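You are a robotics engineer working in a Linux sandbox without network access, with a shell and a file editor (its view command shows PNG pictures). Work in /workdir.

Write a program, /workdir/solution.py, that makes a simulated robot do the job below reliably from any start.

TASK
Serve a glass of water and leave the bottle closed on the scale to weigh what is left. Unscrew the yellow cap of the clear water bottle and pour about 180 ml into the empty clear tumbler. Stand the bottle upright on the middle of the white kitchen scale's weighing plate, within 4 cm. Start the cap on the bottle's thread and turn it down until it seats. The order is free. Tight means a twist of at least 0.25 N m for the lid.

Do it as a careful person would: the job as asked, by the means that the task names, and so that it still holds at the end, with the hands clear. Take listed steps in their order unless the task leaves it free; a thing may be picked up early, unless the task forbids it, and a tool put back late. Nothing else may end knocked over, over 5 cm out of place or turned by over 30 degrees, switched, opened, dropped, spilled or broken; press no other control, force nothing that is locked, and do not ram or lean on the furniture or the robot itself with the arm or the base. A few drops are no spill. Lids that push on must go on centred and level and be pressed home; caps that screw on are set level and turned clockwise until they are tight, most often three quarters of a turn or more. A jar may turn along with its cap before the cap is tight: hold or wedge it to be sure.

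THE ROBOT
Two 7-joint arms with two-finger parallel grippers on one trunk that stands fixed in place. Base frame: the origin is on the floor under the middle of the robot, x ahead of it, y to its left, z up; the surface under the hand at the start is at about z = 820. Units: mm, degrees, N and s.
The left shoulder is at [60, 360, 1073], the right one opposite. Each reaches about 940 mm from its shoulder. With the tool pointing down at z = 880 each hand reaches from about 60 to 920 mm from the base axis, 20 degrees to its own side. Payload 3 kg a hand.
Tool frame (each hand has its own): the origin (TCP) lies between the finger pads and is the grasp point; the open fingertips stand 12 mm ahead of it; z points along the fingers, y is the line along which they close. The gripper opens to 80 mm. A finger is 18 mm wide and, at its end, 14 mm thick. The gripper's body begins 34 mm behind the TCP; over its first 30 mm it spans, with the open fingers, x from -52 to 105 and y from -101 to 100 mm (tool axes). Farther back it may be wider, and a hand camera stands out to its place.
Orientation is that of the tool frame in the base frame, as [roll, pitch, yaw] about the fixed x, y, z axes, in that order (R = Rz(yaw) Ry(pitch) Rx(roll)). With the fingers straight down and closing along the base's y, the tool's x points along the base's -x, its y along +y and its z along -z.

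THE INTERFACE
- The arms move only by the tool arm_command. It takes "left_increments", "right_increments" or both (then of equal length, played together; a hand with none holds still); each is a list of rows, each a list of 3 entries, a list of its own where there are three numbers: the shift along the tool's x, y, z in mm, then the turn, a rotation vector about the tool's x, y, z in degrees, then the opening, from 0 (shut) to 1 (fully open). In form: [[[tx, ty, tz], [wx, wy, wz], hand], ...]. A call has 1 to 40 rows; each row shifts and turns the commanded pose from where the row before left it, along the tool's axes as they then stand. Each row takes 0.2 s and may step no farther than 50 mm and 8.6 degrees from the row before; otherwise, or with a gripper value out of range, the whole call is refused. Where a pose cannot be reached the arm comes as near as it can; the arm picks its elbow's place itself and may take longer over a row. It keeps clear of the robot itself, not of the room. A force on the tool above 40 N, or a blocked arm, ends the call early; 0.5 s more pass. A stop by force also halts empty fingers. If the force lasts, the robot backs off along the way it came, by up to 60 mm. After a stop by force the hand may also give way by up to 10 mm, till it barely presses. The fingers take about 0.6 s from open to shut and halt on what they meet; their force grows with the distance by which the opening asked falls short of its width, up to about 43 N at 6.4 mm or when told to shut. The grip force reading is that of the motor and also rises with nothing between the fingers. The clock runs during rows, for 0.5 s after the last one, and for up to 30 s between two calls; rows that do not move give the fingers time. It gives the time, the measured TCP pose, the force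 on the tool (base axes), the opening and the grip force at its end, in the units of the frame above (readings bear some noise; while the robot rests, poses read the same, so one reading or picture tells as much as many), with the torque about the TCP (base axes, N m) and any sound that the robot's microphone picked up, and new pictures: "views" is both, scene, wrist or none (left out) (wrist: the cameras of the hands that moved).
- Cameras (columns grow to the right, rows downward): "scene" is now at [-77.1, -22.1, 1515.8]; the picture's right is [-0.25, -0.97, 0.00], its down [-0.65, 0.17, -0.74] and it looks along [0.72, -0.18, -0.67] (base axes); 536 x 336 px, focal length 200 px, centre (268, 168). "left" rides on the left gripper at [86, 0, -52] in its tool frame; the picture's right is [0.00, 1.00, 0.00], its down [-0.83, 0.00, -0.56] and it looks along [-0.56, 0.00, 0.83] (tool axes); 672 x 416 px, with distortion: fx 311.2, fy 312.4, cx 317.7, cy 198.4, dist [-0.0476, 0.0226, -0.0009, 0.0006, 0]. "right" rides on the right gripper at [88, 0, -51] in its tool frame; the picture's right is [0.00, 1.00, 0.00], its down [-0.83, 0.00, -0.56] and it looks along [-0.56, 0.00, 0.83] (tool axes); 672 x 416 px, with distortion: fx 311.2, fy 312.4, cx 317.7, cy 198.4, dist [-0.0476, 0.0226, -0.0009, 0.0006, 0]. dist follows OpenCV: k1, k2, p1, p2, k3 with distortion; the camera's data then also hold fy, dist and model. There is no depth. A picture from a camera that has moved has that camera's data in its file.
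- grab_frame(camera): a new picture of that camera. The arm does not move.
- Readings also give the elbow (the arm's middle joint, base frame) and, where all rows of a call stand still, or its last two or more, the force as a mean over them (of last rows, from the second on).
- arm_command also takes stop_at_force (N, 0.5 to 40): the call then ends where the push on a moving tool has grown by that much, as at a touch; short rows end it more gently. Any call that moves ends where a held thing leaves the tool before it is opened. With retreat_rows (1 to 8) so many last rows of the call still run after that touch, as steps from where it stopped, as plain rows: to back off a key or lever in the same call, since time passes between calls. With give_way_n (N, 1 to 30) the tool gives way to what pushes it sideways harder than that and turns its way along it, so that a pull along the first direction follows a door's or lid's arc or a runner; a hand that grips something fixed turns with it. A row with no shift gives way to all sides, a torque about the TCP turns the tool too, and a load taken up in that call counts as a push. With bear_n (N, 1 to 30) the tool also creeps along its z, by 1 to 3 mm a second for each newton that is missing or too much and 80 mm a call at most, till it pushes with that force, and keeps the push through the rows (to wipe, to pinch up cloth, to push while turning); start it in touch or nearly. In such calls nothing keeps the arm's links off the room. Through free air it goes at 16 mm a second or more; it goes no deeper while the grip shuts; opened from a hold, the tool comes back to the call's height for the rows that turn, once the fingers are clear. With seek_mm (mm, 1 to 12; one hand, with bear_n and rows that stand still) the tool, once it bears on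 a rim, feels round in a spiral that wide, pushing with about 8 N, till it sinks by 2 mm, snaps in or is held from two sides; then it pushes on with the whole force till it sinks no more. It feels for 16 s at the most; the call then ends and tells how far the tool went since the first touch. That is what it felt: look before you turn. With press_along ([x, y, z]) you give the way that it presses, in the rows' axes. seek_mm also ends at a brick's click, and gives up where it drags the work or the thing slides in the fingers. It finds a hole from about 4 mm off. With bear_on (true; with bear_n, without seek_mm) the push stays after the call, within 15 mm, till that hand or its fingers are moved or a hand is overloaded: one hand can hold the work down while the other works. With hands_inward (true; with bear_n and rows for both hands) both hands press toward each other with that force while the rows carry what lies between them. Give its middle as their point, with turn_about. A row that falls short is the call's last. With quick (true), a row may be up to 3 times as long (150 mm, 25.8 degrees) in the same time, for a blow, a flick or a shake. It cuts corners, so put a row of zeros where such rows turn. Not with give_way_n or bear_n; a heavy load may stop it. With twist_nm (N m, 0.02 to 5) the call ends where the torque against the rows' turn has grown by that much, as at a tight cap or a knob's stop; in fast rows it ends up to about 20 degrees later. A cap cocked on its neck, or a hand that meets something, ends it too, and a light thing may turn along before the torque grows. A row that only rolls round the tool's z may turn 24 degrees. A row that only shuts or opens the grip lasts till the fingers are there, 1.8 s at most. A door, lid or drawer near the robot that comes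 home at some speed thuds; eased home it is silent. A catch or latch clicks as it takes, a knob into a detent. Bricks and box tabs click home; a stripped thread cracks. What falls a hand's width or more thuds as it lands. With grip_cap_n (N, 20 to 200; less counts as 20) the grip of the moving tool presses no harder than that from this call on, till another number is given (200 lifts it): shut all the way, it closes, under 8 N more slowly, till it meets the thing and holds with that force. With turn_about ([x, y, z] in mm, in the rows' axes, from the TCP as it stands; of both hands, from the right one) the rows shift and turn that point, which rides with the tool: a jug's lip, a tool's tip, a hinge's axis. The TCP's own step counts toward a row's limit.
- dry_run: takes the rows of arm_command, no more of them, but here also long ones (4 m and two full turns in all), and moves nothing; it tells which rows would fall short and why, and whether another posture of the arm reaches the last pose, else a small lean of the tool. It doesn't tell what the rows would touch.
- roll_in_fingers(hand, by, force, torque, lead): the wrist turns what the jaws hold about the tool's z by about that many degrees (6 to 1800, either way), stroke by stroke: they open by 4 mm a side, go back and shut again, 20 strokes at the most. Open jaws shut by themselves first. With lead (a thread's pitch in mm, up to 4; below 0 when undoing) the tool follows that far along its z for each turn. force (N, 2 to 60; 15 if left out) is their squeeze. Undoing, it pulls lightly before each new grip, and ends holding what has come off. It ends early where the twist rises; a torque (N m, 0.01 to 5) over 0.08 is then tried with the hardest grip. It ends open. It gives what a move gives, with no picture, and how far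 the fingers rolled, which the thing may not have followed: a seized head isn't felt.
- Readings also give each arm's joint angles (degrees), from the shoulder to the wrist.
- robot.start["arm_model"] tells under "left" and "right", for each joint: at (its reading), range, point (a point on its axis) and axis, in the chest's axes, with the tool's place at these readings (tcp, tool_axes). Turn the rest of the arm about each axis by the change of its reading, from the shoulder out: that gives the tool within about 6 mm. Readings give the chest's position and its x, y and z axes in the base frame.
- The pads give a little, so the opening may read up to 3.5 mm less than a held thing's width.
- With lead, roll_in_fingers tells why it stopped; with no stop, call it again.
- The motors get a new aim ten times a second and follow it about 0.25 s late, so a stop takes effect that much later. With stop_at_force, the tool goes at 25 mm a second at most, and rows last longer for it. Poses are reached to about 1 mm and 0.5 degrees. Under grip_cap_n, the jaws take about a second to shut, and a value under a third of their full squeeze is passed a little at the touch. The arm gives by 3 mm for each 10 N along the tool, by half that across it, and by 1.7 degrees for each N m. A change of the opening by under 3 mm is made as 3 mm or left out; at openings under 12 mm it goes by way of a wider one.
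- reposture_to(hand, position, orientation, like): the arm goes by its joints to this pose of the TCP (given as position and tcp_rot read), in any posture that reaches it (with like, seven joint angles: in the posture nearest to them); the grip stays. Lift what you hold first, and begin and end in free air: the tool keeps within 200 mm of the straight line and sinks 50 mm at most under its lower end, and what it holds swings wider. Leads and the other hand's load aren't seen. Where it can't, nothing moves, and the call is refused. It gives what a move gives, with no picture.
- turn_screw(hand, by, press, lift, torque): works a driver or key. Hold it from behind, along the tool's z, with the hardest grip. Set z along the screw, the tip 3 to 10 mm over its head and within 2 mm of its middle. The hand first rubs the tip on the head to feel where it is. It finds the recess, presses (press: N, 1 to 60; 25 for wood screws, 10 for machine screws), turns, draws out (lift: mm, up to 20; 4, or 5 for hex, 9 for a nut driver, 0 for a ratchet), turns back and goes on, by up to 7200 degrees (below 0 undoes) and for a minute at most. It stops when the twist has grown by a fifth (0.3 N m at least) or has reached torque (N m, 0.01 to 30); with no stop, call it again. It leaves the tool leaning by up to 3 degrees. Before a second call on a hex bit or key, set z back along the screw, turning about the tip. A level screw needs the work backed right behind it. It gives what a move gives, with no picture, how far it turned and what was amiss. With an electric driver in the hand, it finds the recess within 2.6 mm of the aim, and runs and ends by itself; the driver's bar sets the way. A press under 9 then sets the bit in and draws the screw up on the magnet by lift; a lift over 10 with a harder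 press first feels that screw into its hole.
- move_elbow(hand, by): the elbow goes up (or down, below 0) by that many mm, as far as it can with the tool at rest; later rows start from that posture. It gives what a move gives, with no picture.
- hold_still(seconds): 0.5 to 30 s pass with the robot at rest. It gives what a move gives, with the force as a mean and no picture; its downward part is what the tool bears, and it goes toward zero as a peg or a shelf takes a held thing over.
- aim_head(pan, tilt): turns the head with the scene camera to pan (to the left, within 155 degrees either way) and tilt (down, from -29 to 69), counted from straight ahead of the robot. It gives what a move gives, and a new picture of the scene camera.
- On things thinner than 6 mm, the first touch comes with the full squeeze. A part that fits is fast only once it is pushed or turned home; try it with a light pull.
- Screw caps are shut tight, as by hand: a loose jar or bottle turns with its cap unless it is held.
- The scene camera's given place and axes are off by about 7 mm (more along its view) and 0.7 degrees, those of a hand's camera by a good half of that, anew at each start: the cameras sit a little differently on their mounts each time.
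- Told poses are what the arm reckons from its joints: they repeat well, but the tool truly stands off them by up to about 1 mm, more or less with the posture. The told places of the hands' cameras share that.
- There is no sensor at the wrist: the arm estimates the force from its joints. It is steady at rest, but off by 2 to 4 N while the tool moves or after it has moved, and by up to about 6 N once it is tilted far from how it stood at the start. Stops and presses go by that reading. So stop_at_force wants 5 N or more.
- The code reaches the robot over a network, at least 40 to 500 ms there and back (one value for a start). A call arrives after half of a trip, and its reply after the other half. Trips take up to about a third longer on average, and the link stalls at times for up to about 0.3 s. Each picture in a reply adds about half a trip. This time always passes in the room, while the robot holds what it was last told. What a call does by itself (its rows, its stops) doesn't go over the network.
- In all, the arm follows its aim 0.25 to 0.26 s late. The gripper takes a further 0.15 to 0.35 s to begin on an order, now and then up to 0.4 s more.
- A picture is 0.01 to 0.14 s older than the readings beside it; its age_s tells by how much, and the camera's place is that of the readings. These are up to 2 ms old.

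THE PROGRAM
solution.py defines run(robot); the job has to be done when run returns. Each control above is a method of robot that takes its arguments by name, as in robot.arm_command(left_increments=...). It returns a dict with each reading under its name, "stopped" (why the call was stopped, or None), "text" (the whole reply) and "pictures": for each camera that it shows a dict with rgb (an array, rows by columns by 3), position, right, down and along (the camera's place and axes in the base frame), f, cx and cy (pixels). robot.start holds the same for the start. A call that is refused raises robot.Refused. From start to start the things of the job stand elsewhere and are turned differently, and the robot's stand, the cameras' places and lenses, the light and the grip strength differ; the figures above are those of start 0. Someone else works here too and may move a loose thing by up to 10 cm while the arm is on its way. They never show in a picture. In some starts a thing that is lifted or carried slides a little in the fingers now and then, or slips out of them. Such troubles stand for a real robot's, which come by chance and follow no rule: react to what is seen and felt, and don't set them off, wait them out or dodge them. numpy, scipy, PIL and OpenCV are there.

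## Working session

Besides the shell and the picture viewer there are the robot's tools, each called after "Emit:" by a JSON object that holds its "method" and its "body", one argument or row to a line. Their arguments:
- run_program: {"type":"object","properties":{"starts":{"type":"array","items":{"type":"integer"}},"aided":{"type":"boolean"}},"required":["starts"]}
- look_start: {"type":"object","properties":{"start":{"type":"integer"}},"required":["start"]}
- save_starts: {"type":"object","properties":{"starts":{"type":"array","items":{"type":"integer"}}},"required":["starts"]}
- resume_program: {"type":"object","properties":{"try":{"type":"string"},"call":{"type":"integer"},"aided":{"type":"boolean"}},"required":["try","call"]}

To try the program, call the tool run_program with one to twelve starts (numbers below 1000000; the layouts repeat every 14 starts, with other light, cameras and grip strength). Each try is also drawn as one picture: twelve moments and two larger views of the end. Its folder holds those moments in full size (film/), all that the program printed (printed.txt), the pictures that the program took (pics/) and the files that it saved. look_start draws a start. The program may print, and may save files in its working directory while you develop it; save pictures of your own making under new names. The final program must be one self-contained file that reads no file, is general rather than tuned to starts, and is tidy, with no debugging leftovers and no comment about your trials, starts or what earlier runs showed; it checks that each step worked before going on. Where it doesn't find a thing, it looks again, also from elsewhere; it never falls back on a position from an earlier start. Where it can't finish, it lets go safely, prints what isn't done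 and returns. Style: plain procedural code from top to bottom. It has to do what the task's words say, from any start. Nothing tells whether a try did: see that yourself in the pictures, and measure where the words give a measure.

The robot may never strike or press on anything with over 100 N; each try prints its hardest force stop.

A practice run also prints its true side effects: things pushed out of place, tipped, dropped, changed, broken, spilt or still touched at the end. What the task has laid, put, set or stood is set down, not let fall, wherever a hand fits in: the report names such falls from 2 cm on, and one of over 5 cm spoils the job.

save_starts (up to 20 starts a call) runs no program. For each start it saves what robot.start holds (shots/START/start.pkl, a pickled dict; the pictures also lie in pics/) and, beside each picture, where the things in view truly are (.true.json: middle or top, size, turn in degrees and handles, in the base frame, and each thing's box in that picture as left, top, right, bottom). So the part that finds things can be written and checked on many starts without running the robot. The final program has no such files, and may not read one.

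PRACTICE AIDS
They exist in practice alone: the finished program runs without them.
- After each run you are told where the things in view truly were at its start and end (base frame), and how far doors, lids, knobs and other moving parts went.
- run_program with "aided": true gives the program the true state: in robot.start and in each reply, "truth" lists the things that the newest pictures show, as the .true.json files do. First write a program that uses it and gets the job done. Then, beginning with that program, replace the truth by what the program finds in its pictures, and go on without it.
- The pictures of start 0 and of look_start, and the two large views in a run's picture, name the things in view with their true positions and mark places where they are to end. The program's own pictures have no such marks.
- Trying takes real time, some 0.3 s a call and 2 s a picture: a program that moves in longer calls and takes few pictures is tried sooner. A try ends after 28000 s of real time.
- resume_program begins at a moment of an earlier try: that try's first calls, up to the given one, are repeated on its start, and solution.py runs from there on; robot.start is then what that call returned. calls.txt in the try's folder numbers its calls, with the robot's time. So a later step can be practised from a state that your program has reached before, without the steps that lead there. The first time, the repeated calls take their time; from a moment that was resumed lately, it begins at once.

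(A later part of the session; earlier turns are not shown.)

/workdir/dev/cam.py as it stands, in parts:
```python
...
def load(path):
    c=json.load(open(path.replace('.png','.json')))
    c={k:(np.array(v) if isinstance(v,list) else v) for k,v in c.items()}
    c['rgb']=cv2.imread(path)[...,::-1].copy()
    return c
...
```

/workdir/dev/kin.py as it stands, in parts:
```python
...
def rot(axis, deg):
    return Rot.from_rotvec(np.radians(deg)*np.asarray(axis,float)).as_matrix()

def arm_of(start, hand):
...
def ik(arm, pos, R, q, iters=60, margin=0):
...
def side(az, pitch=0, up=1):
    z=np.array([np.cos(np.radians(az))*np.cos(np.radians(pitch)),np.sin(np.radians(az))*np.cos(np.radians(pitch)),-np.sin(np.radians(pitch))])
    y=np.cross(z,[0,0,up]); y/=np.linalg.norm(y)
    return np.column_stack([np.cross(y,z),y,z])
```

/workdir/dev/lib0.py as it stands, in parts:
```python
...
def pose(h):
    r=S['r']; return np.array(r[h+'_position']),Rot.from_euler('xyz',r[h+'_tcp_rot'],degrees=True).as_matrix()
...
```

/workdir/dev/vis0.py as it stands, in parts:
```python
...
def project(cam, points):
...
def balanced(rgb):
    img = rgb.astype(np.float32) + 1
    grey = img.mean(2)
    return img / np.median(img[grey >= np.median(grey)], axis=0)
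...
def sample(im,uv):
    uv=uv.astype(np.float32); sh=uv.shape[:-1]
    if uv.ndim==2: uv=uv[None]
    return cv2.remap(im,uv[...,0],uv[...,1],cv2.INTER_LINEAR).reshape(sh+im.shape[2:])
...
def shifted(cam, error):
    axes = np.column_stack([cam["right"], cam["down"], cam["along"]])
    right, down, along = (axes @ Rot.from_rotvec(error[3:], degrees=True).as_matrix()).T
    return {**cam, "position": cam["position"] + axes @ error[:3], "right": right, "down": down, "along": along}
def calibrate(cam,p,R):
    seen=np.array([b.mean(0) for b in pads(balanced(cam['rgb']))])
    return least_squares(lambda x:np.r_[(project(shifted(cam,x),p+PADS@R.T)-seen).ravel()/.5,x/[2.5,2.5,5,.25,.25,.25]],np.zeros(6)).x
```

View /workdir/m0.png

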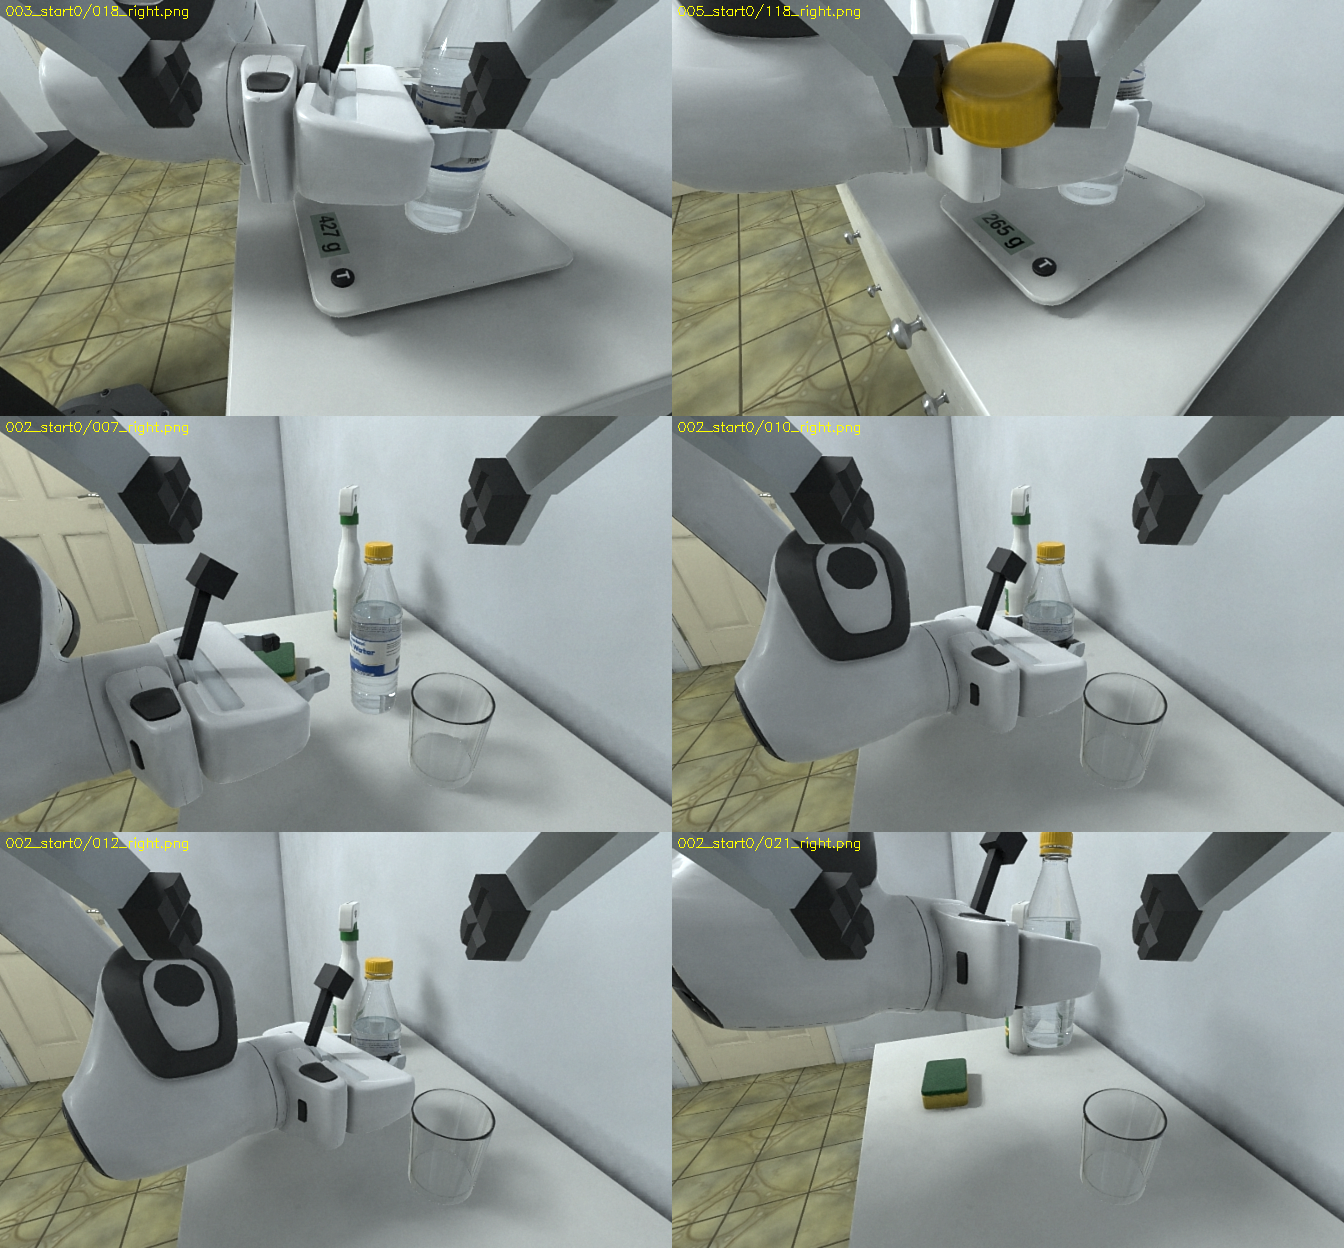

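```bash
cd /workdir/dev; cat > t8.py <<'EOF'
from kin import *
import pickle,json
np.set_printoptions(precision=0,suppress=True,linewidth=220)
s=pickle.load(open(f'../shots/0/start.pkl','rb'))
L=arm_of(s,'left'); rng=np.random.default_rng(0)
seed=np.array([16,39,4,103,-132,58,-29.])
seeds=seed+rng.normal(size=(14,7))*[30,10,50,15,20,15,20]
def ok(p,R,m=3):
    q,e=ik(L,np.array(p,float),R,seeds,50,m); g=(e<.5)&(q[:,4]<0)
    return g.sum(),(q[g][0] if g.any() else None)
AZ=range(-40,101,10)
print('az',list(AZ))
for y in(-130,-180,-230,-280):
    print('scale',y,[ok([747,y,933],side(a,2))[0] for a in AZ],'back',[ok(np.array([747,y,973])-160*side(a,2)[:,2],side(a,2))[0] for a in AZ])
for b in[(799,206),(821,265),(654,185),(770,82),(767,211),(600,250),(900,300),(900,0)]:
    print('bottle',b,[ok([*b,935],side(a,2))[0] for a in AZ],'high',[ok(np.array([*b,1085])-160*side(a,2)[:,2],side(a,2))[0] for a in AZ])
for t in[(826,82),(885,2),(942,31),(648,-13),(607,199),(823,190),(826,-34),(735,40),(950,-100)]:
    out=[]
    for a in AZ:
        R=side(a,0); p=np.array([*t,965])-R[:,1]*128
        out.append(min(ok(p+[0,0,60*(k==0)],R@rot([0,0,1],k))[0] for k in(0,92)))
    print('pour',t,out)
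print(side(0,0), ok([800,200,965],side(20)@rot([0,0,1],90)))
EOF
time python3 t8.py
```

```text
az [-40, -30, -20, -10, 0, 10, 20, 30, 40, 50, 60, 70, 80, 90, 100]
scale -130 [np.int64(0), np.int64(0), np.int64(12), np.int64(14), np.int64(14), np.int64(14), np.int64(14), np.int64(14), np.int64(0), np.int64(0), np.int64(0), np.int64(0), np.int64(0), np.int64(0), np.int64(0)] back [np.int64(0), np.int64(0), np.int64(13), np.int64(14), np.int64(14), np.int64(14), np.int64(14), np.int64(14), np.int64(0), np.int64(0), np.int64(0), np.int64(0), np.int64(0), np.int64(0), np.int64(0)]
scale -180 [np.int64(0), np.int64(5), np.int64(13), np.int64(14), np.int64(14), np.int64(14), np.int64(14), np.int64(0), np.int64(0), np.int64(0), np.int64(0), np.int64(0), np.int64(0), np.int64(0), np.int64(0)] back [np.int64(0), np.int64(3), np.int64(13), np.int64(14), np.int64(14), np.int64(14), np.int64(14), np.int64(0), np.int64(0), np.int64(0), np.int64(0), np.int64(0), np.int64(0), np.int64(0), np.int64(0)]
scale -230 [np.int64(0), np.int64(11), np.int64(14), np.int64(14), np.int64(14), np.int64(0), np.int64(0), np.int64(0), np.int64(0), np.int64(0), np.int64(0), np.int64(0), np.int64(0), np.int64(0), np.int64(0)] back [np.int64(0), np.int64(9), np.int64(14), np.int64(14), np.int64(14), np.int64(14), np.int64(14), np.int64(0), np.int64(0), np.int64(0), np.int64(0), np.int64(0), np.int64(0), np.int64(0), np.int64(0)]
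scale -280 [np.int64(0), np.int64(0), np.int64(0), np.int64(0), np.int64(0), np.int64(0), np.int64(0), np.int64(0), np.int64(0), np.int64(0), np.int64(0), np.int64(0), np.int64(0), np.int64(0), np.int64(0)] back [np.int64(0), np.int64(12), np.int64(14), np.int64(14), np.int64(14), np.int64(14), np.int64(0), np.int64(0), np.int64(0), np.int64(0), np.int64(0), np.int64(0), np.int64(0), np.int64(0), np.int64(0)]
bottle (799, 206) [np.int64(0), np.int64(0), np.int64(0), np.int64(0), np.int64(8), np.int64(13), np.int64(14), np.int64(14), np.int64(14), np.int64(14), np.int64(14), np.int64(14), np.int64(14), np.int64(0), np.int64(0)] high [np.int64(1), np.int64(1), np.int64(0), np.int64(0), np.int64(13), np.int64(14), np.int64(14), np.int64(14), np.int64(14), np.int64(14), np.int64(14), np.int64(14), np.int64(0), np.int64(0), np.int64(0)]
bottle (821, 265) [np.int64(0), np.int64(0), np.int64(0), np.int64(0), np.int64(0), np.int64(12), np.int64(14), np.int64(14), np.int64(14), np.int64(14), np.int64(14), np.int64(14), np.int64(14), np.int64(0), np.int64(0)] high [np.int64(1), np.int64(1), np.int64(0), np.int64(0), np.int64(0), np.int64(14), np.int64(14), np.int64(14), np.int64(14), np.int64(14), np.int64(14), np.int64(14), np.int64(0), np.int64(0), np.int64(0)]
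bottle (654, 185) [np.int64(0), np.int64(0), np.int64(0), np.int64(0), np.int64(12), np.int64(14), np.int64(14), np.int64(14), np.int64(14), np.int64(14), np.int64(14), np.int64(14), np.int64(14), np.int64(14), np.int64(14)] high [np.int64(6), np.int64(0), np.int64(0), np.int64(0), np.int64(14), np.int64(14), np.int64(14), np.int64(14), np.int64(14), np.int64(14), np.int64(14), np.int64(14), np.int64(13), np.int64(0), np.int64(0)]
bottle (770, 82) [np.int64(0), np.int64(0), np.int64(0), np.int64(7), np.int64(13), np.int64(14), np.int64(14), np.int64(14), np.int64(14), np.int64(14), np.int64(14), np.int64(0), np.int64(0), np.int64(0), np.int64(0)] high [np.int64(1), np.int64(0), np.int64(0), np.int64(13), np.int64(14), np.int64(14), np.int64(14), np.int64(14), np.int64(14), np.int64(14), np.int64(14), np.int64(0), np.int64(0), np.int64(0), np.int64(0)]
bottle (767, 211) [np.int64(0), np.int64(0), np.int64(0), np.int64(0), np.int64(8), np.int64(13), np.int64(14), np.int64(14), np.int64(14), np.int64(14), np.int64(14), np.int64(14), np.int64(14), np.int64(0), np.int64(0)] high [np.int64(1), np.int64(1), np.int64(0), np.int64(0), np.int64(13), np.int64(14), np.int64(14), np.int64(14), np.int64(14), np.int64(14), np.int64(14), np.int64(14), np.int64(0), np.int64(0), np.int64(0)]
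bottle (600, 250) [np.int64(0), np.int64(0), np.int64(0), np.int64(0), np.int64(6), np.int64(13), np.int64(14), np.int64(14), np.int64(14), np.int64(14), np.int64(14), np.int64(14), np.int64(14), np.int64(14), np.int64(14)] high [np.int64(7), np.int64(7), np.int64(0), np.int64(0), np.int64(2), np.int64(8), np.int64(14), np.int64(14), np.int64(14), np.int64(14), np.int64(14), np.int64(14), np.int64(13), np.int64(13), np.int64(13)]
bottle (900, 300) [np.int64(0), np.int64(0), np.int64(0), np.int64(0), np.int64(0), np.int64(11), np.int64(14), np.int64(14), np.int64(14), np.int64(14), np.int64(14), np.int64(0), np.int64(0), np.int64(0), np.int64(0)] high [np.int64(1), np.int64(1), np.int64(0), np.int64(0), np.int64(0), np.int64(13), np.int64(14), np.int64(14), np.int64(14), np.int64(14), np.int64(14), np.int64(0), np.int64(0), np.int64(0), np.int64(0)]
bottle (900, 0) [np.int64(0), np.int64(0), np.int64(2), np.int64(13), np.int64(14), np.int64(14), np.int64(14), np.int64(0), np.int64(0), np.int64(0), np.int64(0), np.int64(0), np.int64(0), np.int64(0), np.int64(0)] high [np.int64(3), np.int64(0), np.int64(0), np.int64(13), np.int64(14), np.int64(14), np.int64(14), np.int64(14), np.int64(0), np.int64(0), np.int64(0), np.int64(0), np.int64(0), np.int64(0), np.int64(0)]
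pour (826, 82) [np.int64(0), np.int64(0), np.int64(0), np.int64(0), np.int64(9), np.int64(13), np.int64(14), np.int64(14), np.int64(14), np.int64(14), np.int64(13), np.int64(13), np.int64(13), np.int64(0), np.int64(0)]
pour (885, 2) [np.int64(0), np.int64(0), np.int64(0), np.int64(0), np.int64(13), np.int64(14), np.int64(14), np.int64(14), np.int64(14), np.int64(14), np.int64(13), np.int64(0), np.int64(0), np.int64(0), np.int64(0)]
pour (942, 31) [np.int64(0), np.int64(0), np.int64(0), np.int64(0), np.int64(13), np.int64(14), np.int64(14), np.int64(14), np.int64(14), np.int64(14), np.int64(0), np.int64(0), np.int64(0), np.int64(0), np.int64(0)]
pour (648, -13) [np.int64(0), np.int64(0), np.int64(0), np.int64(9), np.int64(13), np.int64(14), np.int64(14), np.int64(14), np.int64(14), np.int64(14), np.int64(14), np.int64(14), np.int64(13), np.int64(13), np.int64(0)]
pour (607, 199) [np.int64(0), np.int64(0), np.int64(0), np.int64(0), np.int64(0), np.int64(12), np.int64(14), np.int64(14), np.int64(14), np.int64(14), np.int64(14), np.int64(14), np.int64(14), np.int64(14), np.int64(13)]
pour (823, 190) [np.int64(0), np.int64(0), np.int64(0), np.int64(0), np.int64(0), np.int64(11), np.int64(13), np.int64(14), np.int64(14), np.int64(14), np.int64(13), np.int64(13), np.int64(13), np.int64(13), np.int64(0)]
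pour (826, -34) [np.int64(0), np.int64(0), np.int64(0), np.int64(5), np.int64(13), np.int64(14), np.int64(14), np.int64(14), np.int64(14), np.int64(14), np.int64(13), np.int64(3), np.int64(0), np.int64(0), np.int64(0)]
pour (735, 40) [np.int64(0), np.int64(0), np.int64(0), np.int64(0), np.int64(13), np.int64(14), np.int64(14), np.int64(14), np.int64(14), np.int64(14), np.int64(14), np.int64(14), np.int64(14), np.int64(13), np.int64(0)]
pour (950, -100) [np.int64(0), np.int64(0), np.int64(0), np.int64(0), np.int64(0), np.int64(14), np.int64(14), np.int64(14), np.int64(0), np.int64(0), np.int64(0), np.int64(0), np.int64(0), np.int64(0), np.int64(0)]
[[ 0.  0.  1.]
 [ 0. -1.  0.]
 [ 1.  0. -0.]] (np.int64(14), array([  15.,   36.,    5.,  104., -134.,   62., -120.]))
real	0m11.691s
user	0m11.738s
sys	0m0.080s
```

```bash
cd /workdir/dev; cat > t9.py <<'EOF'
from vis0 import *
import pickle
D=pickle.load(open('D.pkl','rb'))
tiles=[]
for i,h,c,T,P,p,e in D:
    if h!='right' or i>=24: continue
    c=shifted(c,calibrate(c,np.array(p),Rot.from_euler('xyz',e,degrees=True).as_matrix()))
    py=T['kitchen scale pan']['top'][1]
    x,y=np.meshgrid(np.arange(690,610,-.5),np.arange(py+70,py-90,-.5),indexing='ij')
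    im=sample(balanced(c['rgb']),project(c,np.stack([x,y,0*x+838],-1)))
    tiles.append(np.clip(im*200,0,255).astype(np.uint8))
    print(i,im[(690-648)*2:(690-638)*2,(70-22)*2:(70-16)*2].mean((0,1)).round(2),im[:20].mean((0,1)).round(2))
cv2.imwrite('../z.png',np.vstack([np.hstack(tiles[i:i+4]) for i in range(0,24,4)])[...,::-1])
EOF
python3 t9.py
```

```text
0 [0.74 0.8  0.74] [0.99 0.98 0.97]
1 [0.78 0.84 0.79] [1.05 1.04 1.03]
2 [0.7  0.76 0.7 ] [0.96 0.95 0.93]
3 [0.76 0.85 0.78] [1.02 1.02 1.  ]
4 [0.72 0.8  0.74] [0.99 0.98 0.97]
5 [0.73 0.8  0.73] [0.99 0.99 0.97]
6 [0.76 0.84 0.77] [1.03 1.02 1.  ]
7 [0.73 0.8  0.74] [1.   1.   0.98]
8 [0.79 0.87 0.79] [1.06 1.05 1.02]
9 [0.75 0.83 0.76] [1.01 1.01 0.98]
10 [0.71 0.78 0.72] [0.99 0.98 0.97]
11 [0.72 0.79 0.73] [0.99 0.98 0.96]
12 [0.7  0.77 0.71] [0.97 0.96 0.95]
13 [0.81 0.9  0.82] [1.1  1.1  1.08]
14 [0.71 0.78 0.72] [0.96 0.95 0.94]
15 [0.78 0.86 0.8 ] [1.06 1.05 1.04]
16 [0.73 0.8  0.74] [1.   1.   0.99]
17 [0.7  0.77 0.71] [0.95 0.95 0.93]
18 [0.76 0.83 0.77] [1.02 1.01 1.  ]
19 [0.69 0.76 0.7 ] [0.95 0.94 0.92]
20 [0.8  0.88 0.81] [1.07 1.07 1.05]
21 [0.76 0.83 0.75] [1.03 1.02 1.  ]
22 [0.74 0.81 0.74] [0.99 0.98 0.96]
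23 [0.81 0.87 0.82] [1.08 1.07 1.06]
```

View /workdir/z.png

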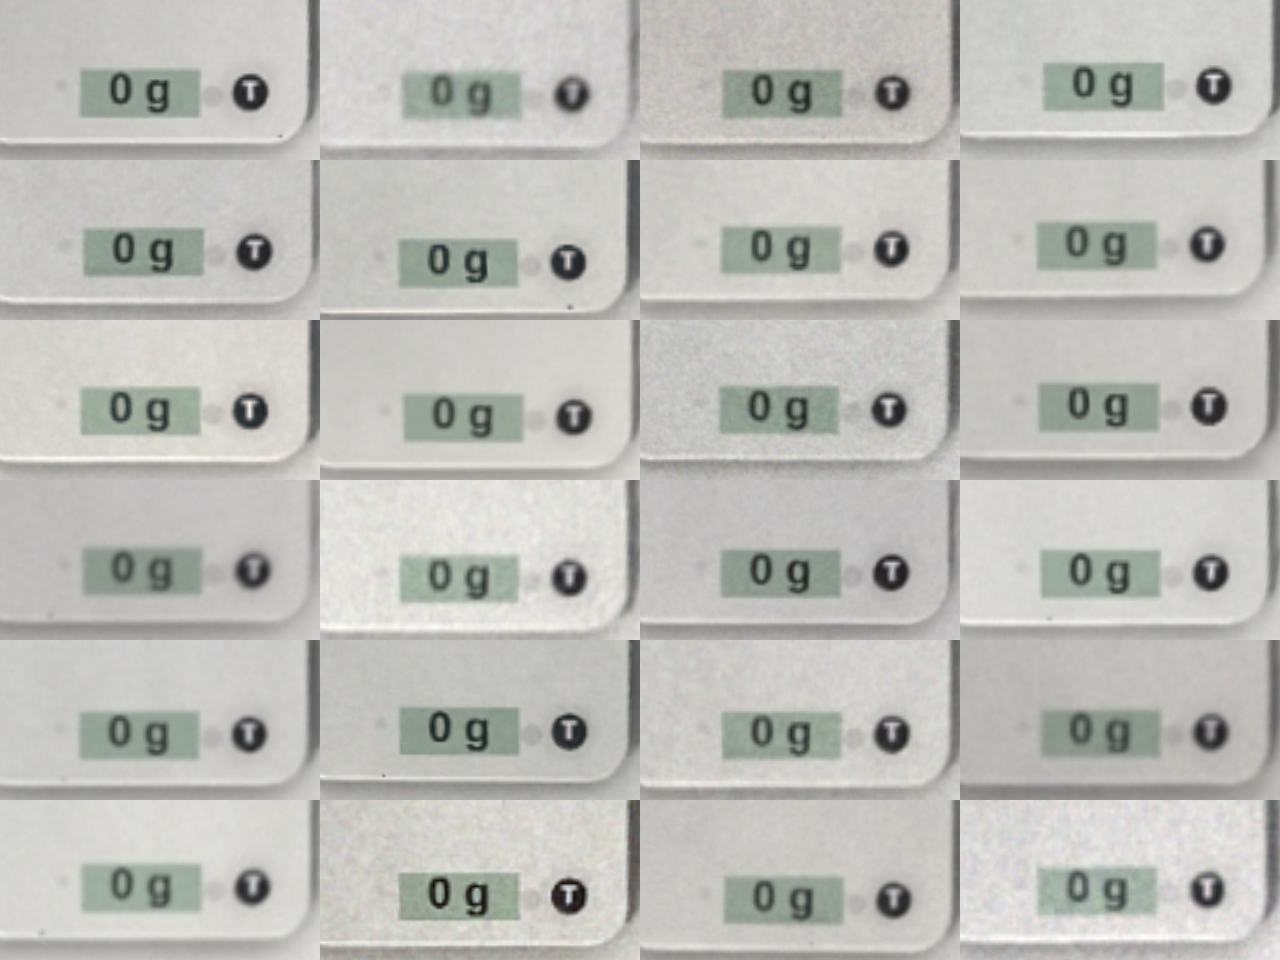

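```bash
mkdir -p /workdir/src; cd /workdir/src; cat > a_head.py <<'EOF'
"""Pour a glass of water and leave the bottle, closed, on the kitchen scale.

The left hand holds the bottle from the side and pours. The right hand works the cap and
lends its camera. The scale's own display tells how much there is and how much was poured.
Units: mm, degrees, N, grams. A pose is a pair (position, rotation matrix).
"""
from itertools import product
from types import SimpleNamespace

import cv2
import numpy as np
from scipy.optimize import least_squares
from scipy.spatial.transform import Rotation

UP = np.array([0.0, 0.0, 1.0])
LEFT_SHOULDER = np.array([60.0, 360.0])

# The things. Heights on the bottle count from its foot.
TABLE = 820.0
PLATE = TABLE + 18
RIM, RIM_RADIUS = TABLE + 91, 39.0
COLLAR, SPRAY_TOP, SPRAY_RADIUS = TABLE + 205, TABLE + 275, 62.0
RING, MOUTH, CAP_GRIP = 199.0, 213.0, 214.0
BOTTLE_GRIP_WIDTH, CAP_GRIP_WIDTH = 60.0, 30.4
LEAD = 4.0
SERVING = 180.0


class Trouble(Exception):
    """The job can't go on; the message says why."""


# ---------------------------------------------------------------- geometry

def turned(axis, degrees):
    return Rotation.from_rotvec(np.multiply(axis, degrees), degrees=True).as_matrix()


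def heading(vector):
    return np.degrees(np.arctan2(vector[1], vector[0]))


def sideways(azimuth, pitch):
    """Fingers along the azimuth, dipping by the pitch, camera on top."""
    return turned(UP, azimuth) @ turned([0, 1, 0], pitch) @ [[0, 0, 1], [0, -1, 0], [1, 0, 0]]


def downward(azimuth):
    """Fingers straight down, camera looking along the azimuth."""
    return turned(UP, azimuth) @ np.diag([-1.0, 1.0, -1.0])


def aimed(eye, target):
    """The pose that puts a hand's camera at the eye and aims it at the target."""
    sight = np.subtract(target, eye)
    dip = np.degrees(np.arctan2(-sight[2], np.hypot(*sight[:2])))
    rotation = downward(heading(sight)) @ turned([0, 1, 0], dip - 56)
    return eye - rotation @ [87, 0, -52], rotation


def circle(radius, z, count=48):
    a = np.linspace(0, 2 * np.pi, count, endpoint=False)
    return np.column_stack([radius * np.cos(a), radius * np.sin(a), np.full(count, z)])


def block(*spans):
    return np.array(list(product(*(np.linspace(a, b, 2 + (b - a) // 20) for a, b in spans))))


def between(a, b, count):
    """So many poses in even steps from a to b, b included."""
    turn = Rotation.from_matrix(a[1].T @ b[1]).as_rotvec(degrees=True)
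    return [(a[0] + (b[0] - a[0]) * k / count, a[1] @ turned(turn, k / count))
            for k in range(1, count + 1)]


def raised(pose, height):
    return pose[0] + UP * height, pose[1]


def apart(a, b):
    return np.hypot(*np.subtract(a[:2], b[:2]))


RING_SHAPE = np.vstack([circle(15.1, 197), circle(15.1, 200.5)])
CAP_SHAPE = np.vstack([circle(15.1, 197), circle(15.5, 203), circle(15.5, 214), circle(14, 216)])
BOTTLE_SHAPE = np.vstack([circle(32, z, 12) for z in (0, 45, 90, 133)] + [circle(15, MOUTH, 12)])
HAND_SHAPE = np.vstack([
    block((-9, 9), (40, 56), (-34, 12)), block((-9, 9), (-56, -40), (-34, 12)),
    block((-32, 32), (-102, 102), (-100, -34)), block((32, 105), (-18, 18), (-72, -34)),
    block((-46, 46), (-46, 90), (-155, -100)), block((-55, 55), (-55, 55), (-330, -155))])
PADS = np.array([[0.4, -44.3, 2.2], [0.4, 45.1, 2.2]])


EOF
cat > b_vision.py <<'EOF'
# ---------------------------------------------------------------- pictures

def project(cam, points):
    """Pixels of points in the base frame; points far out of sight land off the picture."""
    d = points - cam["position"]
    depth = np.maximum(d @ cam["along"], 1.0)
    x, y = d @ cam["right"] / depth, d @ cam["down"] / depth
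    k1, k2, p1, p2, k3 = cam["dist"]
    r2 = np.minimum(x * x + y * y, 4.0)
    gain = 1 + r2 * (k1 + r2 * (k2 + r2 * k3))
    u = x * gain + 2 * p1 * x * y + p2 * (r2 + 2 * x * x)
    v = y * gain + p1 * (r2 + 2 * y * y) + 2 * p2 * x * y
    return np.stack([cam["cx"] + cam["f"] * u, cam["cy"] + cam["fy"] * v], -1)


def on_plane(cam, pixel, point, normal=UP):
    """Where a pixel's ray meets the plane through the point."""
    lens = np.array([[cam["f"], 0, cam["cx"]], [0, cam["fy"], cam["cy"]], [0, 0, 1]])
    x, y = cv2.undistortPoints(np.array([[pixel]], float), lens, np.array(cam["dist"], float))[0, 0]
    ray = cam["along"] + x * cam["right"] + y * cam["down"]
    return cam["position"] + ray * ((point - cam["position"]) @ normal) / (ray @ normal)


def sample(cam, image, points):
    """The image's values at a two-dimensional array of points in the base frame."""
    pixels = project(cam, points).astype(np.float32)
    return cv2.remap(image.astype(np.float32), pixels[..., 0], pixels[..., 1], cv2.INTER_LINEAR)


def table_grid(z, step):
    x, y = np.meshgrid(np.arange(500, 1040, step), np.arange(-440, 640, step), indexing="ij")
    return np.stack([x, y, np.full(x.shape, z)], -1)


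def blur(image, sigma):
    return cv2.GaussianBlur(image, (0, 0), sigma)


def morph(image, operation, size):
    disc = cv2.getStructuringElement(cv2.MORPH_ELLIPSE, (size, size))
    return cv2.morphologyEx(image.astype(np.float32), operation, disc)


def blobs(mask, least):
    """The (column, row) pixels of each connected patch, the largest first."""
    count, labels, stats, _ = cv2.connectedComponentsWithStats(mask.astype(np.uint8))
    patches = [np.argwhere(labels == k)[:, ::-1] for k in range(1, count) if stats[k, 4] >= least]
    return sorted(patches, key=len, reverse=True)


def developed(picture, mount):
    """The picture with its colour cast and its camera's mounting error taken out."""
    image = picture["rgb"].astype(np.float32) + 1
    grey = image.mean(2)
    white = np.median(image[grey >= np.median(grey)], axis=0)
    return {**remounted(picture, mount), "image": image / white}


def remounted(cam, mount):
    axes = np.column_stack([cam["right"], cam["down"], cam["along"]])
    right, down, along = (axes @ turned(mount[3:], 1)).T
    return {**cam, "position": cam["position"] + axes @ mount[:3],
            "right": right, "down": down, "along": along}


def mounting_error(picture, pose):
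    """Shift and turn of a hand's camera, from where its open finger pads appear."""
    image = blur(developed(picture, np.zeros(6))["image"], 0.8)
    seen = []
    for first, last in ((60, 300), (340, 630)):
        part = image[230:, first:last]
        light = part.max(2)
        dark = light < 0.55 * np.percentile(light, 4) + 0.45 * np.median(light)
        mask = dark & (part[..., 1] < 1.35 * part[..., 0])
        patches = blobs(morph(morph(mask, cv2.MORPH_CLOSE, 3), cv2.MORPH_OPEN, 13), 500)
        if not patches:
            return np.zeros(6)
        seen.append(patches[0].mean(0) + [first, 230])
    pads = pose[0] + PADS @ pose[1].T
    spread = [2.5, 2.5, 5, 0.25, 0.25, 0.25]
    return least_squares(
        lambda m: np.r_[2 * (project(remounted(picture, m), pads) - seen).ravel(), m / spread],
        np.zeros(6)).x


def yellow(cam):
    r, g, b = blur(cam["image"], 0.6).transpose(2, 0, 1)
    return (b < 0.52 * r) & (g > 0.55 * r) & (g < 0.92 * r) & (r > 0.2)


def greenness(cam):
    r, g, b = blur(cam["image"], 0.9).transpose(2, 0, 1)
    return 1 - (r + b) / (2 * g)


def fit_outline(cam, pixels, shape, foot, ways):
    """Slide a shape's foot till it reaches as far as the pixels do in each of the ways.

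    Returns the foot and the misfit in mm.
    """
    reach = (pixels @ ways.T).max(0) + 0.3
    fit = least_squares(
        lambda d: (project(cam, shape + foot + [*d, 0]) @ ways.T).max(0) - reach, np.zeros(2))
    foot = foot + [*fit.x, 0]
    distance = (foot + shape.mean(0) - cam["position"]) @ cam["along"]
    return foot, np.sqrt(np.mean(fit.fun ** 2)) * abs(distance) / cam["f"]


def find_cap(cam, level):
    """The foot of the capped bottle that stands on this level, or None."""
    mask = yellow(cam)
    best, least = None, 2.0
    for patch in blobs(morph(mask, cv2.MORPH_CLOSE, 5), 60):
        guess = on_plane(cam, patch.mean(0), UP * (level + 207)) - UP * 207
        if not 520 < guess[0] < 1020 or patch.min() < 2 or (patch.max(0) > np.array(mask.shape)[::-1] - 3).any():
            continue
        foot, misfit = fit_outline(cam, patch, CAP_SHAPE, guess, circle(1, 0, 16)[:, :2])
        if misfit < least:
            best, least = foot, misfit
    return best


def find_tumbler(cam):
    """The middle of the tumbler's rim, which shows as a thin dark circle, or None."""
    ridges = morph(np.log(blur(cam["image"].mean(2), 0.8)), cv2.MORPH_BLACKHAT, 9)
    grid = table_grid(RIM, 2)
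    radius = np.hypot(*np.mgrid[-50:51:2, -50:51:2]) - RIM_RADIUS
    on, beside = abs(radius) < 1.5, abs(abs(radius) - 8) < 2
    score = cv2.filter2D(sample(cam, np.tanh(ridges / 0.12), grid), -1, on / on.sum() - beside / beside.sum())
    if score.max() < 0.35:
        return None
    return grid[np.unravel_index(score.argmax(), score.shape)]


def find_scale(cam):
    """The middle of the display and the scale's rotation, or None.

    The display is a pale green field with the dark tare button to its right.
    """
    grid = table_grid(PLATE, 1)
    green = sample(cam, greenness(cam), grid)
    grey = blur(sample(cam, cam["image"].mean(2), grid), 1)
    field = morph(morph((green > 0.045) & (green < 0.2), cv2.MORPH_OPEN, 3), cv2.MORPH_CLOSE, 11)
    dark = morph(grey < 0.6 * morph(grey, cv2.MORPH_CLOSE, 31), cv2.MORPH_CLOSE, 7)
    buttons = [patch.mean(0) for patch in blobs(dark, 150) if np.ptp(patch, axis=0).max() < 25]
    for patch in blobs(field, 900):
        middle, sides, _ = cv2.minAreaRect(patch.astype(np.float32))
        for button in buttons:
            if np.allclose(sorted(sides), [24, 60], atol=7) and abs(apart(button, middle) - 55) < 5:
                display = grid[0, 0] + [middle[1], middle[0], 0]
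                return display, turned(UP, heading((button - middle)[::-1]) + 90)
    return None


def find_spray(cams):
    """The spray bottle's axis: where all the views see green at the height of its collar."""
    grid = table_grid(COLLAR, 3)
    green = np.all([sample(cam, morph(greenness(cam) > 0.3, cv2.MORPH_DILATE, 5), grid) > 0.5
                    for cam in cams], axis=0)
    return np.median(grid[green], axis=0) if green.sum() > 10 else None


EOF
cd ../dev; cat > t10.py <<'EOF'
exec(open('../src/a_head.py').read()+open('../src/b_vision.py').read())
import pickle,time
np.set_printoptions(precision=1,suppress=True,linewidth=200)
D=pickle.load(open('D.pkl','rb')); cams={}
for i,h,c,T,P,p,e in D:
    t0=time.time()
    cam=developed(c,mounting_error(c,(np.array(p),Rotation.from_euler('xyz',e,degrees=True).as_matrix())))
    cams[h]=cam
    b=find_cap(cam,TABLE); t=find_tumbler(cam); s=find_scale(cam)
    f=lambda v,n,k='centre': None if v is None else (v[:2]-T[n][k][:2])
    print(i,h,'cap',f(b,'lid'),'tum',f(t,'tumbler'),'scale',None if s is None else (f(s[0]+s[1]@[103,0,0],'kitchen scale pan','top'),round(heading(s[1][:,0]),1)),'spray',find_spray(cams.values()) if h=='right' else '','%.1fs'%(time.time()-t0))
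EOF
python3 t10.py
```

```text
0 left cap [ 2.9 -1.7] tum None scale None spray  0.3s
0 right cap [0.9 1.4] tum [0. 0.] scale (array([-0.5,  1.3]), np.float64(0.5)) spray None 0.2s
1 left cap [-2.5  1.1] tum [-1.  2.] scale None spray  0.2s
1 right cap [-1.9 -1.5] tum [-3. -2.] scale (array([-1. , -1.9]), np.float64(-0.5)) spray [ 845.  391. 1025.] 0.2s
2 left cap [ 3.5 -0.5] tum [ 4. -2.] scale (array([ 2.5, -3.7]), np.float64(0.2)) spray  0.2s
2 right cap None tum [-2. -2.] scale (array([-1. ,  0.2]), np.float64(0.7)) spray None 0.2s
3 left cap [-0.4 -0.5] tum [ 0. -2.] scale None spray  0.2s
3 right cap None tum [4. 0.] scale (array([ 3. , -0.9]), np.float64(0.3)) spray None 0.2s
4 left cap [-1.9  1.2] tum [-1.  2.] scale (array([-2. ,  1.6]), np.float64(0.3)) spray  0.2s
4 right cap [-0.2 -2. ] tum [ 1. -2.] scale (array([-0. , -1.1]), np.float64(0.2)) spray None 0.3s
5 left cap [-0.7  0.8] tum [-1.  1.] scale None spray  0.2s
5 right cap [-4.4 -0.6] tum [-7. -1.] scale (array([-5.5,  2.3]), np.float64(0.5)) spray None 0.2s
6 left cap [ 0.9 -0.8] tum [ 2. -3.] scale None spray  0.2s
6 right cap [1.  0.1] tum [2. 1.] scale (array([1. , 1.1]), np.float64(0.6)) spray None 0.2s
7 left cap [3.6 0.6] tum None scale None spray  0.2s
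7 right cap [2.9 6.8] tum [8. 5.] scale (array([3.5, 2.2]), np.float64(0.4)) spray None 0.2s
8 left cap [ 1.7 -1.1] tum [ 2. -1.] scale None spray  0.3s
8 right cap [0.5 0.2] tum [ 0. -1.] scale (array([0.5, 0.4]), np.float64(0.2)) spray None 0.3s
9 left cap [-1.4 -1.5] tum [-1. -2.] scale None spray  0.3s
9 right cap [-3.3 -4.1] tum [-3. -4.] scale (array([-2.5, -1.7]), np.float64(-0.1)) spray None 0.2s
10 left cap None tum [ 0. -2.] scale (array([-1.5, -2.3]), np.float64(-0.2)) spray  0.2s
10 right cap None tum [2. 0.] scale (array([1. , 0.8]), np.float64(0.1)) spray None 0.2s
11 left cap [-1.8  0.3] tum [-1. -1.] scale (array([-2.5,  0.7]), np.float64(0.7)) spray  0.2s
11 right cap [2.5 3.1] tum [7. 3.] scale (array([2.5, 2.1]), np.float64(0.3)) spray None 0.2s
12 left cap [ 4.7 -3. ] tum [ 3. -3.] scale None spray  0.2s
12 right cap [ 0.  -1.6] tum [ 1. -3.] scale (array([ 0.5, -1.2]), np.float64(-0.1)) spray None 0.2s
13 left cap [ 3.2 -1. ] tum [ 5. -2.] scale None spray  0.2s
13 right cap [-4.3 -1.4] tum [-3.  0.] scale (array([-3.5,  1.2]), np.float64(0.4)) spray None 0.2s
14 left cap [-0.2 -2.2] tum [ 2. -4.] scale (array([-1. , -4.8]), np.float64(0.6)) spray  0.2s
14 right cap [ 0.3 -0.5] tum [0. 0.] scale (array([-0.9,  1.1]), np.float64(0.7)) spray None 0.2s
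15 left cap [2.7 1.8] tum [5. 0.] scale None spray  0.2s
15 right cap None tum [-1.  0.] scale (array([-0.5,  0.4]), np.float64(0.2)) spray None 0.2s
16 left cap [ 1.8 -0.3] tum [ 4. -2.] scale None spray  0.2s
16 right cap None tum [-2.  0.] scale (array([-1.5,  1.2]), np.float64(0.4)) spray None 0.2s
17 left cap [5.1 0.3] tum [ 6. -2.] scale (array([ 4.5, -0.5]), np.float64(-0.0)) spray  0.2s
17 right cap None tum [2. 0.] scale (array([0.5, 0.3]), np.float64(-0.1)) spray None 0.2s
18 left cap None tum [-5. -2.] scale None spray  0.2s
18 right cap [-2.  -2.3] tum [-1.  0.] scale (array([-1.5,  0.2]), np.float64(0.4)) spray None 0.2s
19 left cap None tum [-1. -1.] scale None spray  0.2s
19 right cap [-0.2 -0.1] tum [1. 1.] scale (array([-1. ,  0.7]), np.float64(0.4)) spray None 0.2s
20 left cap [ 0.2 -0.2] tum [ 0. -1.] scale None spray  0.2s
20 right cap [2.2 1.4] tum [4. 1.] scale (array([2., 0.]), np.float64(0.3)) spray None 0.2s
21 left cap [4.3 1.2] tum [ 8. -1.] scale None spray  0.2s
21 right cap [-1.   0.8] tum [-2.  1.] scale (array([-2.5,  2. ]), np.float64(0.8)) spray None 0.2s
22 left cap [-1.7 -0.1] tum [ 0. -1.] scale (array([-0. , -2.6]), np.float64(0.2)) spray  0.2s
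22 right cap [-3.9 -6.2] tum [-2. -3.] scale (array([-4.5, -0.7]), np.float64(0.5)) spray None 0.2s
23 left cap [-4.7 -1.8] tum [-5. -2.] scale None spray  0.2s
23 right cap [1.2 4.9] tum [1. 2.] scale (array([0.5, 1.8]), np.float64(0.5)) spray None 0.2s
24 left cap [1.  2.2] tum [2. 2.] scale None spray  0.2s
24 right cap [-2.9 -0.7] tum [-4.  0.] scale (array([-3. ,  0.6]), np.float64(0.1)) spray None 0.2s
25 left cap [-1.7  0.1] tum [-1. -1.] scale (array([-3. ,  0.8]), np.float64(0.2)) spray  0.2s
25 right cap None tum [3. 3.] scale (array([0.5, 1.1]), np.float64(0.4)) spray None 0.2s
26 left cap None tum [-1.  1.] scale None spray  0.2s
26 right cap [7.3 3.6] tum [5. 1.] scale (array([3.5, 0.1]), np.float64(-0.2)) spray None 0.2s
27 left cap [-1.9 -0.3] tum [-3. -2.] scale None spray  0.2s
27 right cap [ 1.7 -1.8] tum [ 3. -2.] scale (array([ 0.5, -2. ]), np.float64(-0.3)) spray None 0.2s
28 left cap [1.2 0.5] tum [2. 0.] scale None spray  0.2s
28 right cap None tum None scale (array([-0. ,  0.3]), np.float64(-1.0)) spray None 0.2s
29 left cap [-0.7  0.3] tum [1. 0.] scale (array([ 0.8, -1.4]), np.float64(0.3)) spray  0.2s
29 right cap [5.8 1.6] tum [ 7. -2.] scale (array([ 3. , -3.3]), np.float64(-0.7)) spray None 0.2s
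30 left cap [-1.2 -2.2] tum [-2. -4.] scale (array([-0.5, -6.4]), np.float64(-1.1)) spray  0.2s
30 right cap [-6.5 -4.9] tum [-8. -4.] scale (array([-7. , -1.4]), np.float64(0.1)) spray None 0.2s
31 left cap [1. 0.] tum [2. 0.] scale None spray  0.2s
31 right cap [ 1.1 -2.6] tum [ 2. -2.] scale (array([ 2. , -2.8]), np.float64(-0.4)) spray None 0.2s
32 left cap [-1.1 -0.5] tum [-1. -2.] scale (array([-0.5, -2.1]), np.float64(0.2)) spray  0.2s
32 right cap [-1.3 -3.2] tum [-1. -2.] scale (array([-1.5, -2.2]), np.float64(-0.1)) spray None 0.2s
33 left cap [-1.3 -1.9] tum [-1. -3.] scale (array([-3.5, -2.1]), np.float64(0.5)) spray  0.2s
33 right cap [ 3.4 -0.4] tum [ 5. -1.] scale (array([ 3. , -1.3]), np.float64(-0.2)) spray None 0.2s
34 left cap [-0.7 -0.1] tum [ 0. -1.] scale None spray  0.2s
34 right cap None tum [-2.  1.] scale (array([-3.,  3.]), np.float64(0.5)) spray None 0.2s
35 left cap [ 8.9 -4.1] tum None scale None spray  0.2s
35 right cap [ 0.6 -0.3] tum [ 2. -1.] scale (array([ 1. , -0.9]), np.float64(-0.2)) spray [ 857.  436. 1025.] 0.2s
36 left cap [-0.7  2.5] tum [2. 1.] scale (array([2. , 2.2]), np.float64(0.1)) spray  0.2s
36 right cap [-1.8  0.3] tum [-2. -1.] scale (array([-1.3, -0.8]), np.float64(-0.2)) spray None 0.2s
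37 left cap [-2.1 -3.3] tum [-1. -6.] scale None spray  0.2s
37 right cap [3.3 1.5] tum [3. 0.] scale (array([1.5, 0.7]), np.float64(0.9)) spray None 0.2s
38 left cap [ 2.5 -1.2] tum [ 4. -2.] scale None spray  0.2s
38 right cap [-1.7 -0.7] tum [-2.  0.] scale (array([-2.5,  1.2]), np.float64(0.4)) spray None 0.2s
39 left cap [-0.7 -1.3] tum [-1. -3.] scale (array([-1.5, -4.2]), np.float64(0.2)) spray  0.2s
39 right cap None tum [-1.  1.] scale (array([-2. ,  0.9]), np.float64(0.5)) spray None 0.2s
```

```bash
cd /workdir/src; cat > c_motion.py <<'EOF'
# ---------------------------------------------------------------- the robot

def pose_of(bot, hand):
    rotation = Rotation.from_euler("xyz", bot.now[hand + "_tcp_rot"], degrees=True)
    return np.array(bot.now[hand + "_position"]), rotation.as_matrix()


def rows_along(bot, hand, path, step, turn):
    rows, last = [], pose_of(bot, hand)
    for goal in path:
        angle = np.degrees(Rotation.from_matrix(last[1].T @ goal[1]).magnitude())
        count = int(np.ceil(max(np.linalg.norm(goal[0] - last[0]) / step, angle / turn, 1)))
        for pose in between(last, goal, count):
            spin = Rotation.from_matrix(last[1].T @ pose[1]).as_rotvec(degrees=True)
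            rows.append([((pose[0] - last[0]) @ last[1]).tolist(), spin.tolist(), bot.opening[hand]])
            last = pose
    return rows


def play(bot, hand, rows, **options):
    """Run the rows; returns why they were stopped, or None."""
    for first in range(0, len(rows), 40):
        bot.now = bot.robot.arm_command(**{hand + "_increments": rows[first:first + 40]}, **options)
        if bot.now["stopped"]:
            break
    return bot.now["stopped"]


def move(bot, hand, path, step=45, turn=8):
    """Go through free air along the poses."""
    stopped = play(bot, hand, rows_along(bot, hand, path, step, turn))
    if stopped or np.linalg.norm(pose_of(bot, hand)[0] - path[-1][0]) > 12:
        raise Trouble(f"the {hand} hand did not get where it should ({stopped})")


def feel(bot, hand, goal, force, step=3):
    """Creep toward the pose; tells whether something was met on the way."""
    return bool(play(bot, hand, rows_along(bot, hand, [goal], step, 2), stop_at_force=force))


def reachable(bot, hand, path):
    reply = bot.robot.dry_run(**{hand + "_increments": rows_along(bot, hand, path, 2000, 120)})
    print("DRY", {k: v for k, v in reply.items() if k != "pictures"})
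    return True


def grip(bot, hand, opening):
    bot.opening[hand] = opening
    play(bot, hand, [[[0, 0, 0], [0, 0, 0], opening]])


def holds(bot, hand, width):
    return abs(bot.now[hand + "_gripper_width"] - width) < 6


def look(bot, hand):
    return developed(bot.robot.grab_frame(camera=hand)["pictures"][hand], bot.mount[hand])


EOF
cat > ../dev/wrap.py <<'EOF'


import time as _time
np.set_printoptions(precision=1, suppress=True, linewidth=200)
TRUTH = {}
class Logged:
    def __init__(s, robot):
        s.r = robot; s.start = robot.start; s.Refused = robot.Refused; s.n = 0; s.w0 = _time.time(); s.truth(robot.start)
    def truth(s, r):
        t = r.get('truth') or []
        t = t.get('things', t) if isinstance(t, dict) else t
        for o in t:
            v = (o.get('centre') or o.get('top'), o.get('yaw'), o.get('tilt'))
            if o['name'] in ('water bottle', 'tumbler', 'lid', 'kitchen scale pan', 'spray bottle', 'sponge') and TRUTH.get(o['name']) != v:
                print('      TRUE', o['name'], *v)
            TRUTH[o['name']] = v
    def __getattr__(s, name):
        f = getattr(s.r, name)
        def call(**k):
            r = f(**k); s.n += 1
            hand = k.get('hand') or k.get('camera') or ('left' if 'left_increments' in k else 'right')
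            rows = k.get(hand + '_increments')
            opt = {a: b for a, b in k.items() if not a.endswith('increments') and a not in ('hand', 'camera', 'position', 'orientation', 'like')}
            line = '%3d %s %s %s %s' % (s.n, name.replace('arm_command', 'arm'), hand[0].upper(), len(rows) if rows else '', opt or '')
            if hand + '_position' in r:
                line += ' t%.1f w%d p%s e%s F%s M%s g%s q7 %s' % (r['t'], _time.time() - s.w0, r[hand + '_position'], r[hand + '_tcp_rot'], r[hand + '_contact_force'], r[hand + '_ft_torque'], [r['left_gripper_width'], r['right_gripper_width']], r[hand + '_joint angles'][6])
            print(line.replace(', ', ' '))
            if r.get('stopped'): print('      STOP', r['stopped'][:150])
            if name != 'grab_frame':
                ex = [l for l in r['text'].split('\n') if l and not l.startswith(('left_', 'right_', 't:', 'chest', 'head', 'left joints', 'right joints', 'stopped'))]
                if ex: print('      TEXT', ' | '.join(ex)[:400])
            s.truth(r)
            return r
        return call
_run = run
def run(robot):
    _run(Logged(robot))
EOF
cat > ../dev/e6.py <<'EOF'
def hold_pose(foot, azimuth, height, back=0, up=0):
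    rotation = sideways(azimuth, 2)
    return foot + UP * (height + up) - rotation[:, 2] * (3 + back), rotation

def run(robot):
    bot = SimpleNamespace(robot=robot, now=robot.start, opening={"left": 1, "right": 1}, mount={})
    for hand in ("left", "right"):
        bot.mount[hand] = mounting_error(robot.start["pictures"][hand], pose_of(bot, hand))
    first = developed(robot.start["pictures"]["right"], bot.mount["right"])
    display, facing = find_scale(first)
    pan = display + facing @ [103, 0, 0]
    move(bot, "right", [aimed([520, -130, 1280], [800, 150, 900])])
    ready = sideways(20, 15)
    bot.now = robot.reposture_to(hand="left", position=[560, 210, 1180], like=[16, 39, 4, 103, -132, 58, -29],
                                 orientation=Rotation.from_matrix(ready).as_euler("xyz", degrees=True).tolist())
    cams = [look(bot, "left"), look(bot, "right")]
    def tell(cams):
        for c in cams:
            s = find_scale(c)
            print("   SEEN cap", find_cap(c, TABLE), "tumbler", find_tumbler(c), "scale", s and s[0] + s[1] @ [103, 0, 0])
    tell(cams); print("   SEEN spray", find_spray(cams), "pan", pan)
    foot = next(f for f in (find_cap(c, TABLE) for c in cams) if f is not None)
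    move(bot, "right", [aimed(display + [-30, -270, 340], [760, 0, 850])])
    az = heading(foot[:2] - LEFT_SHOULDER) + 30
    reachable(bot, "left", [hold_pose(foot, az, 192, 70, 90), hold_pose(foot, az, 192)])
    reachable(bot, "left", [hold_pose(foot, az - 35, 192, 70, 90), hold_pose(foot, az - 35, 192)])
    reachable(bot, "left", [hold_pose(foot, az, 192, 70, 90), hold_pose(foot + [400, 0, 0], az, 192)])
    for back, up in ((70, 90), (70, 40)):
        for k in range(3):
            move(bot, "left", [hold_pose(foot, az, 192, back, up)])
            cam = look(bot, "left"); tell([cam])
            seen = find_cap(cam, TABLE)
            if seen is None:
                cam = look(bot, "right"); tell([cam]); seen = find_cap(cam, TABLE)
            moved = apart(seen, foot) > 12; foot = seen
            if not moved: break
    move(bot, "left", [hold_pose(foot, az, 192, 45), hold_pose(foot, az, 192)], step=20)
    tell([look(bot, "right")])
    grip(bot, "left", 0)
    move(bot, "left", [hold_pose(foot, az, 192, 0, 15)], step=10)
    move(bot, "left", [hold_pose(foot, az, 192, 0, 115)], step=30)
    az = heading(pan[:2] - LEFT_SHOULDER) + 30
    move(bot, "left", [hold_pose(pan, az, 192, 0, 97)], step=35)
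    tell([look(bot, "right")])
    move(bot, "left", [hold_pose(pan, az, 192, 0, 15)], step=30)
    feel(bot, "left", hold_pose(pan, az, 192, 0, -6), 5)
    grip(bot, "left", 1)
    move(bot, "left", [hold_pose(pan, az, 192, 70), hold_pose(pan, az, 95, 180, 60)])
    cam = look(bot, "left")
    print("   SEEN cap", find_cap(cam, PLATE), find_scale(cam), bot.mount)
EOF
cd ..; cat src/a_head.py src/b_vision.py src/c_motion.py dev/e6.py dev/wrap.py > solution.py
```

```text
(no output)
```

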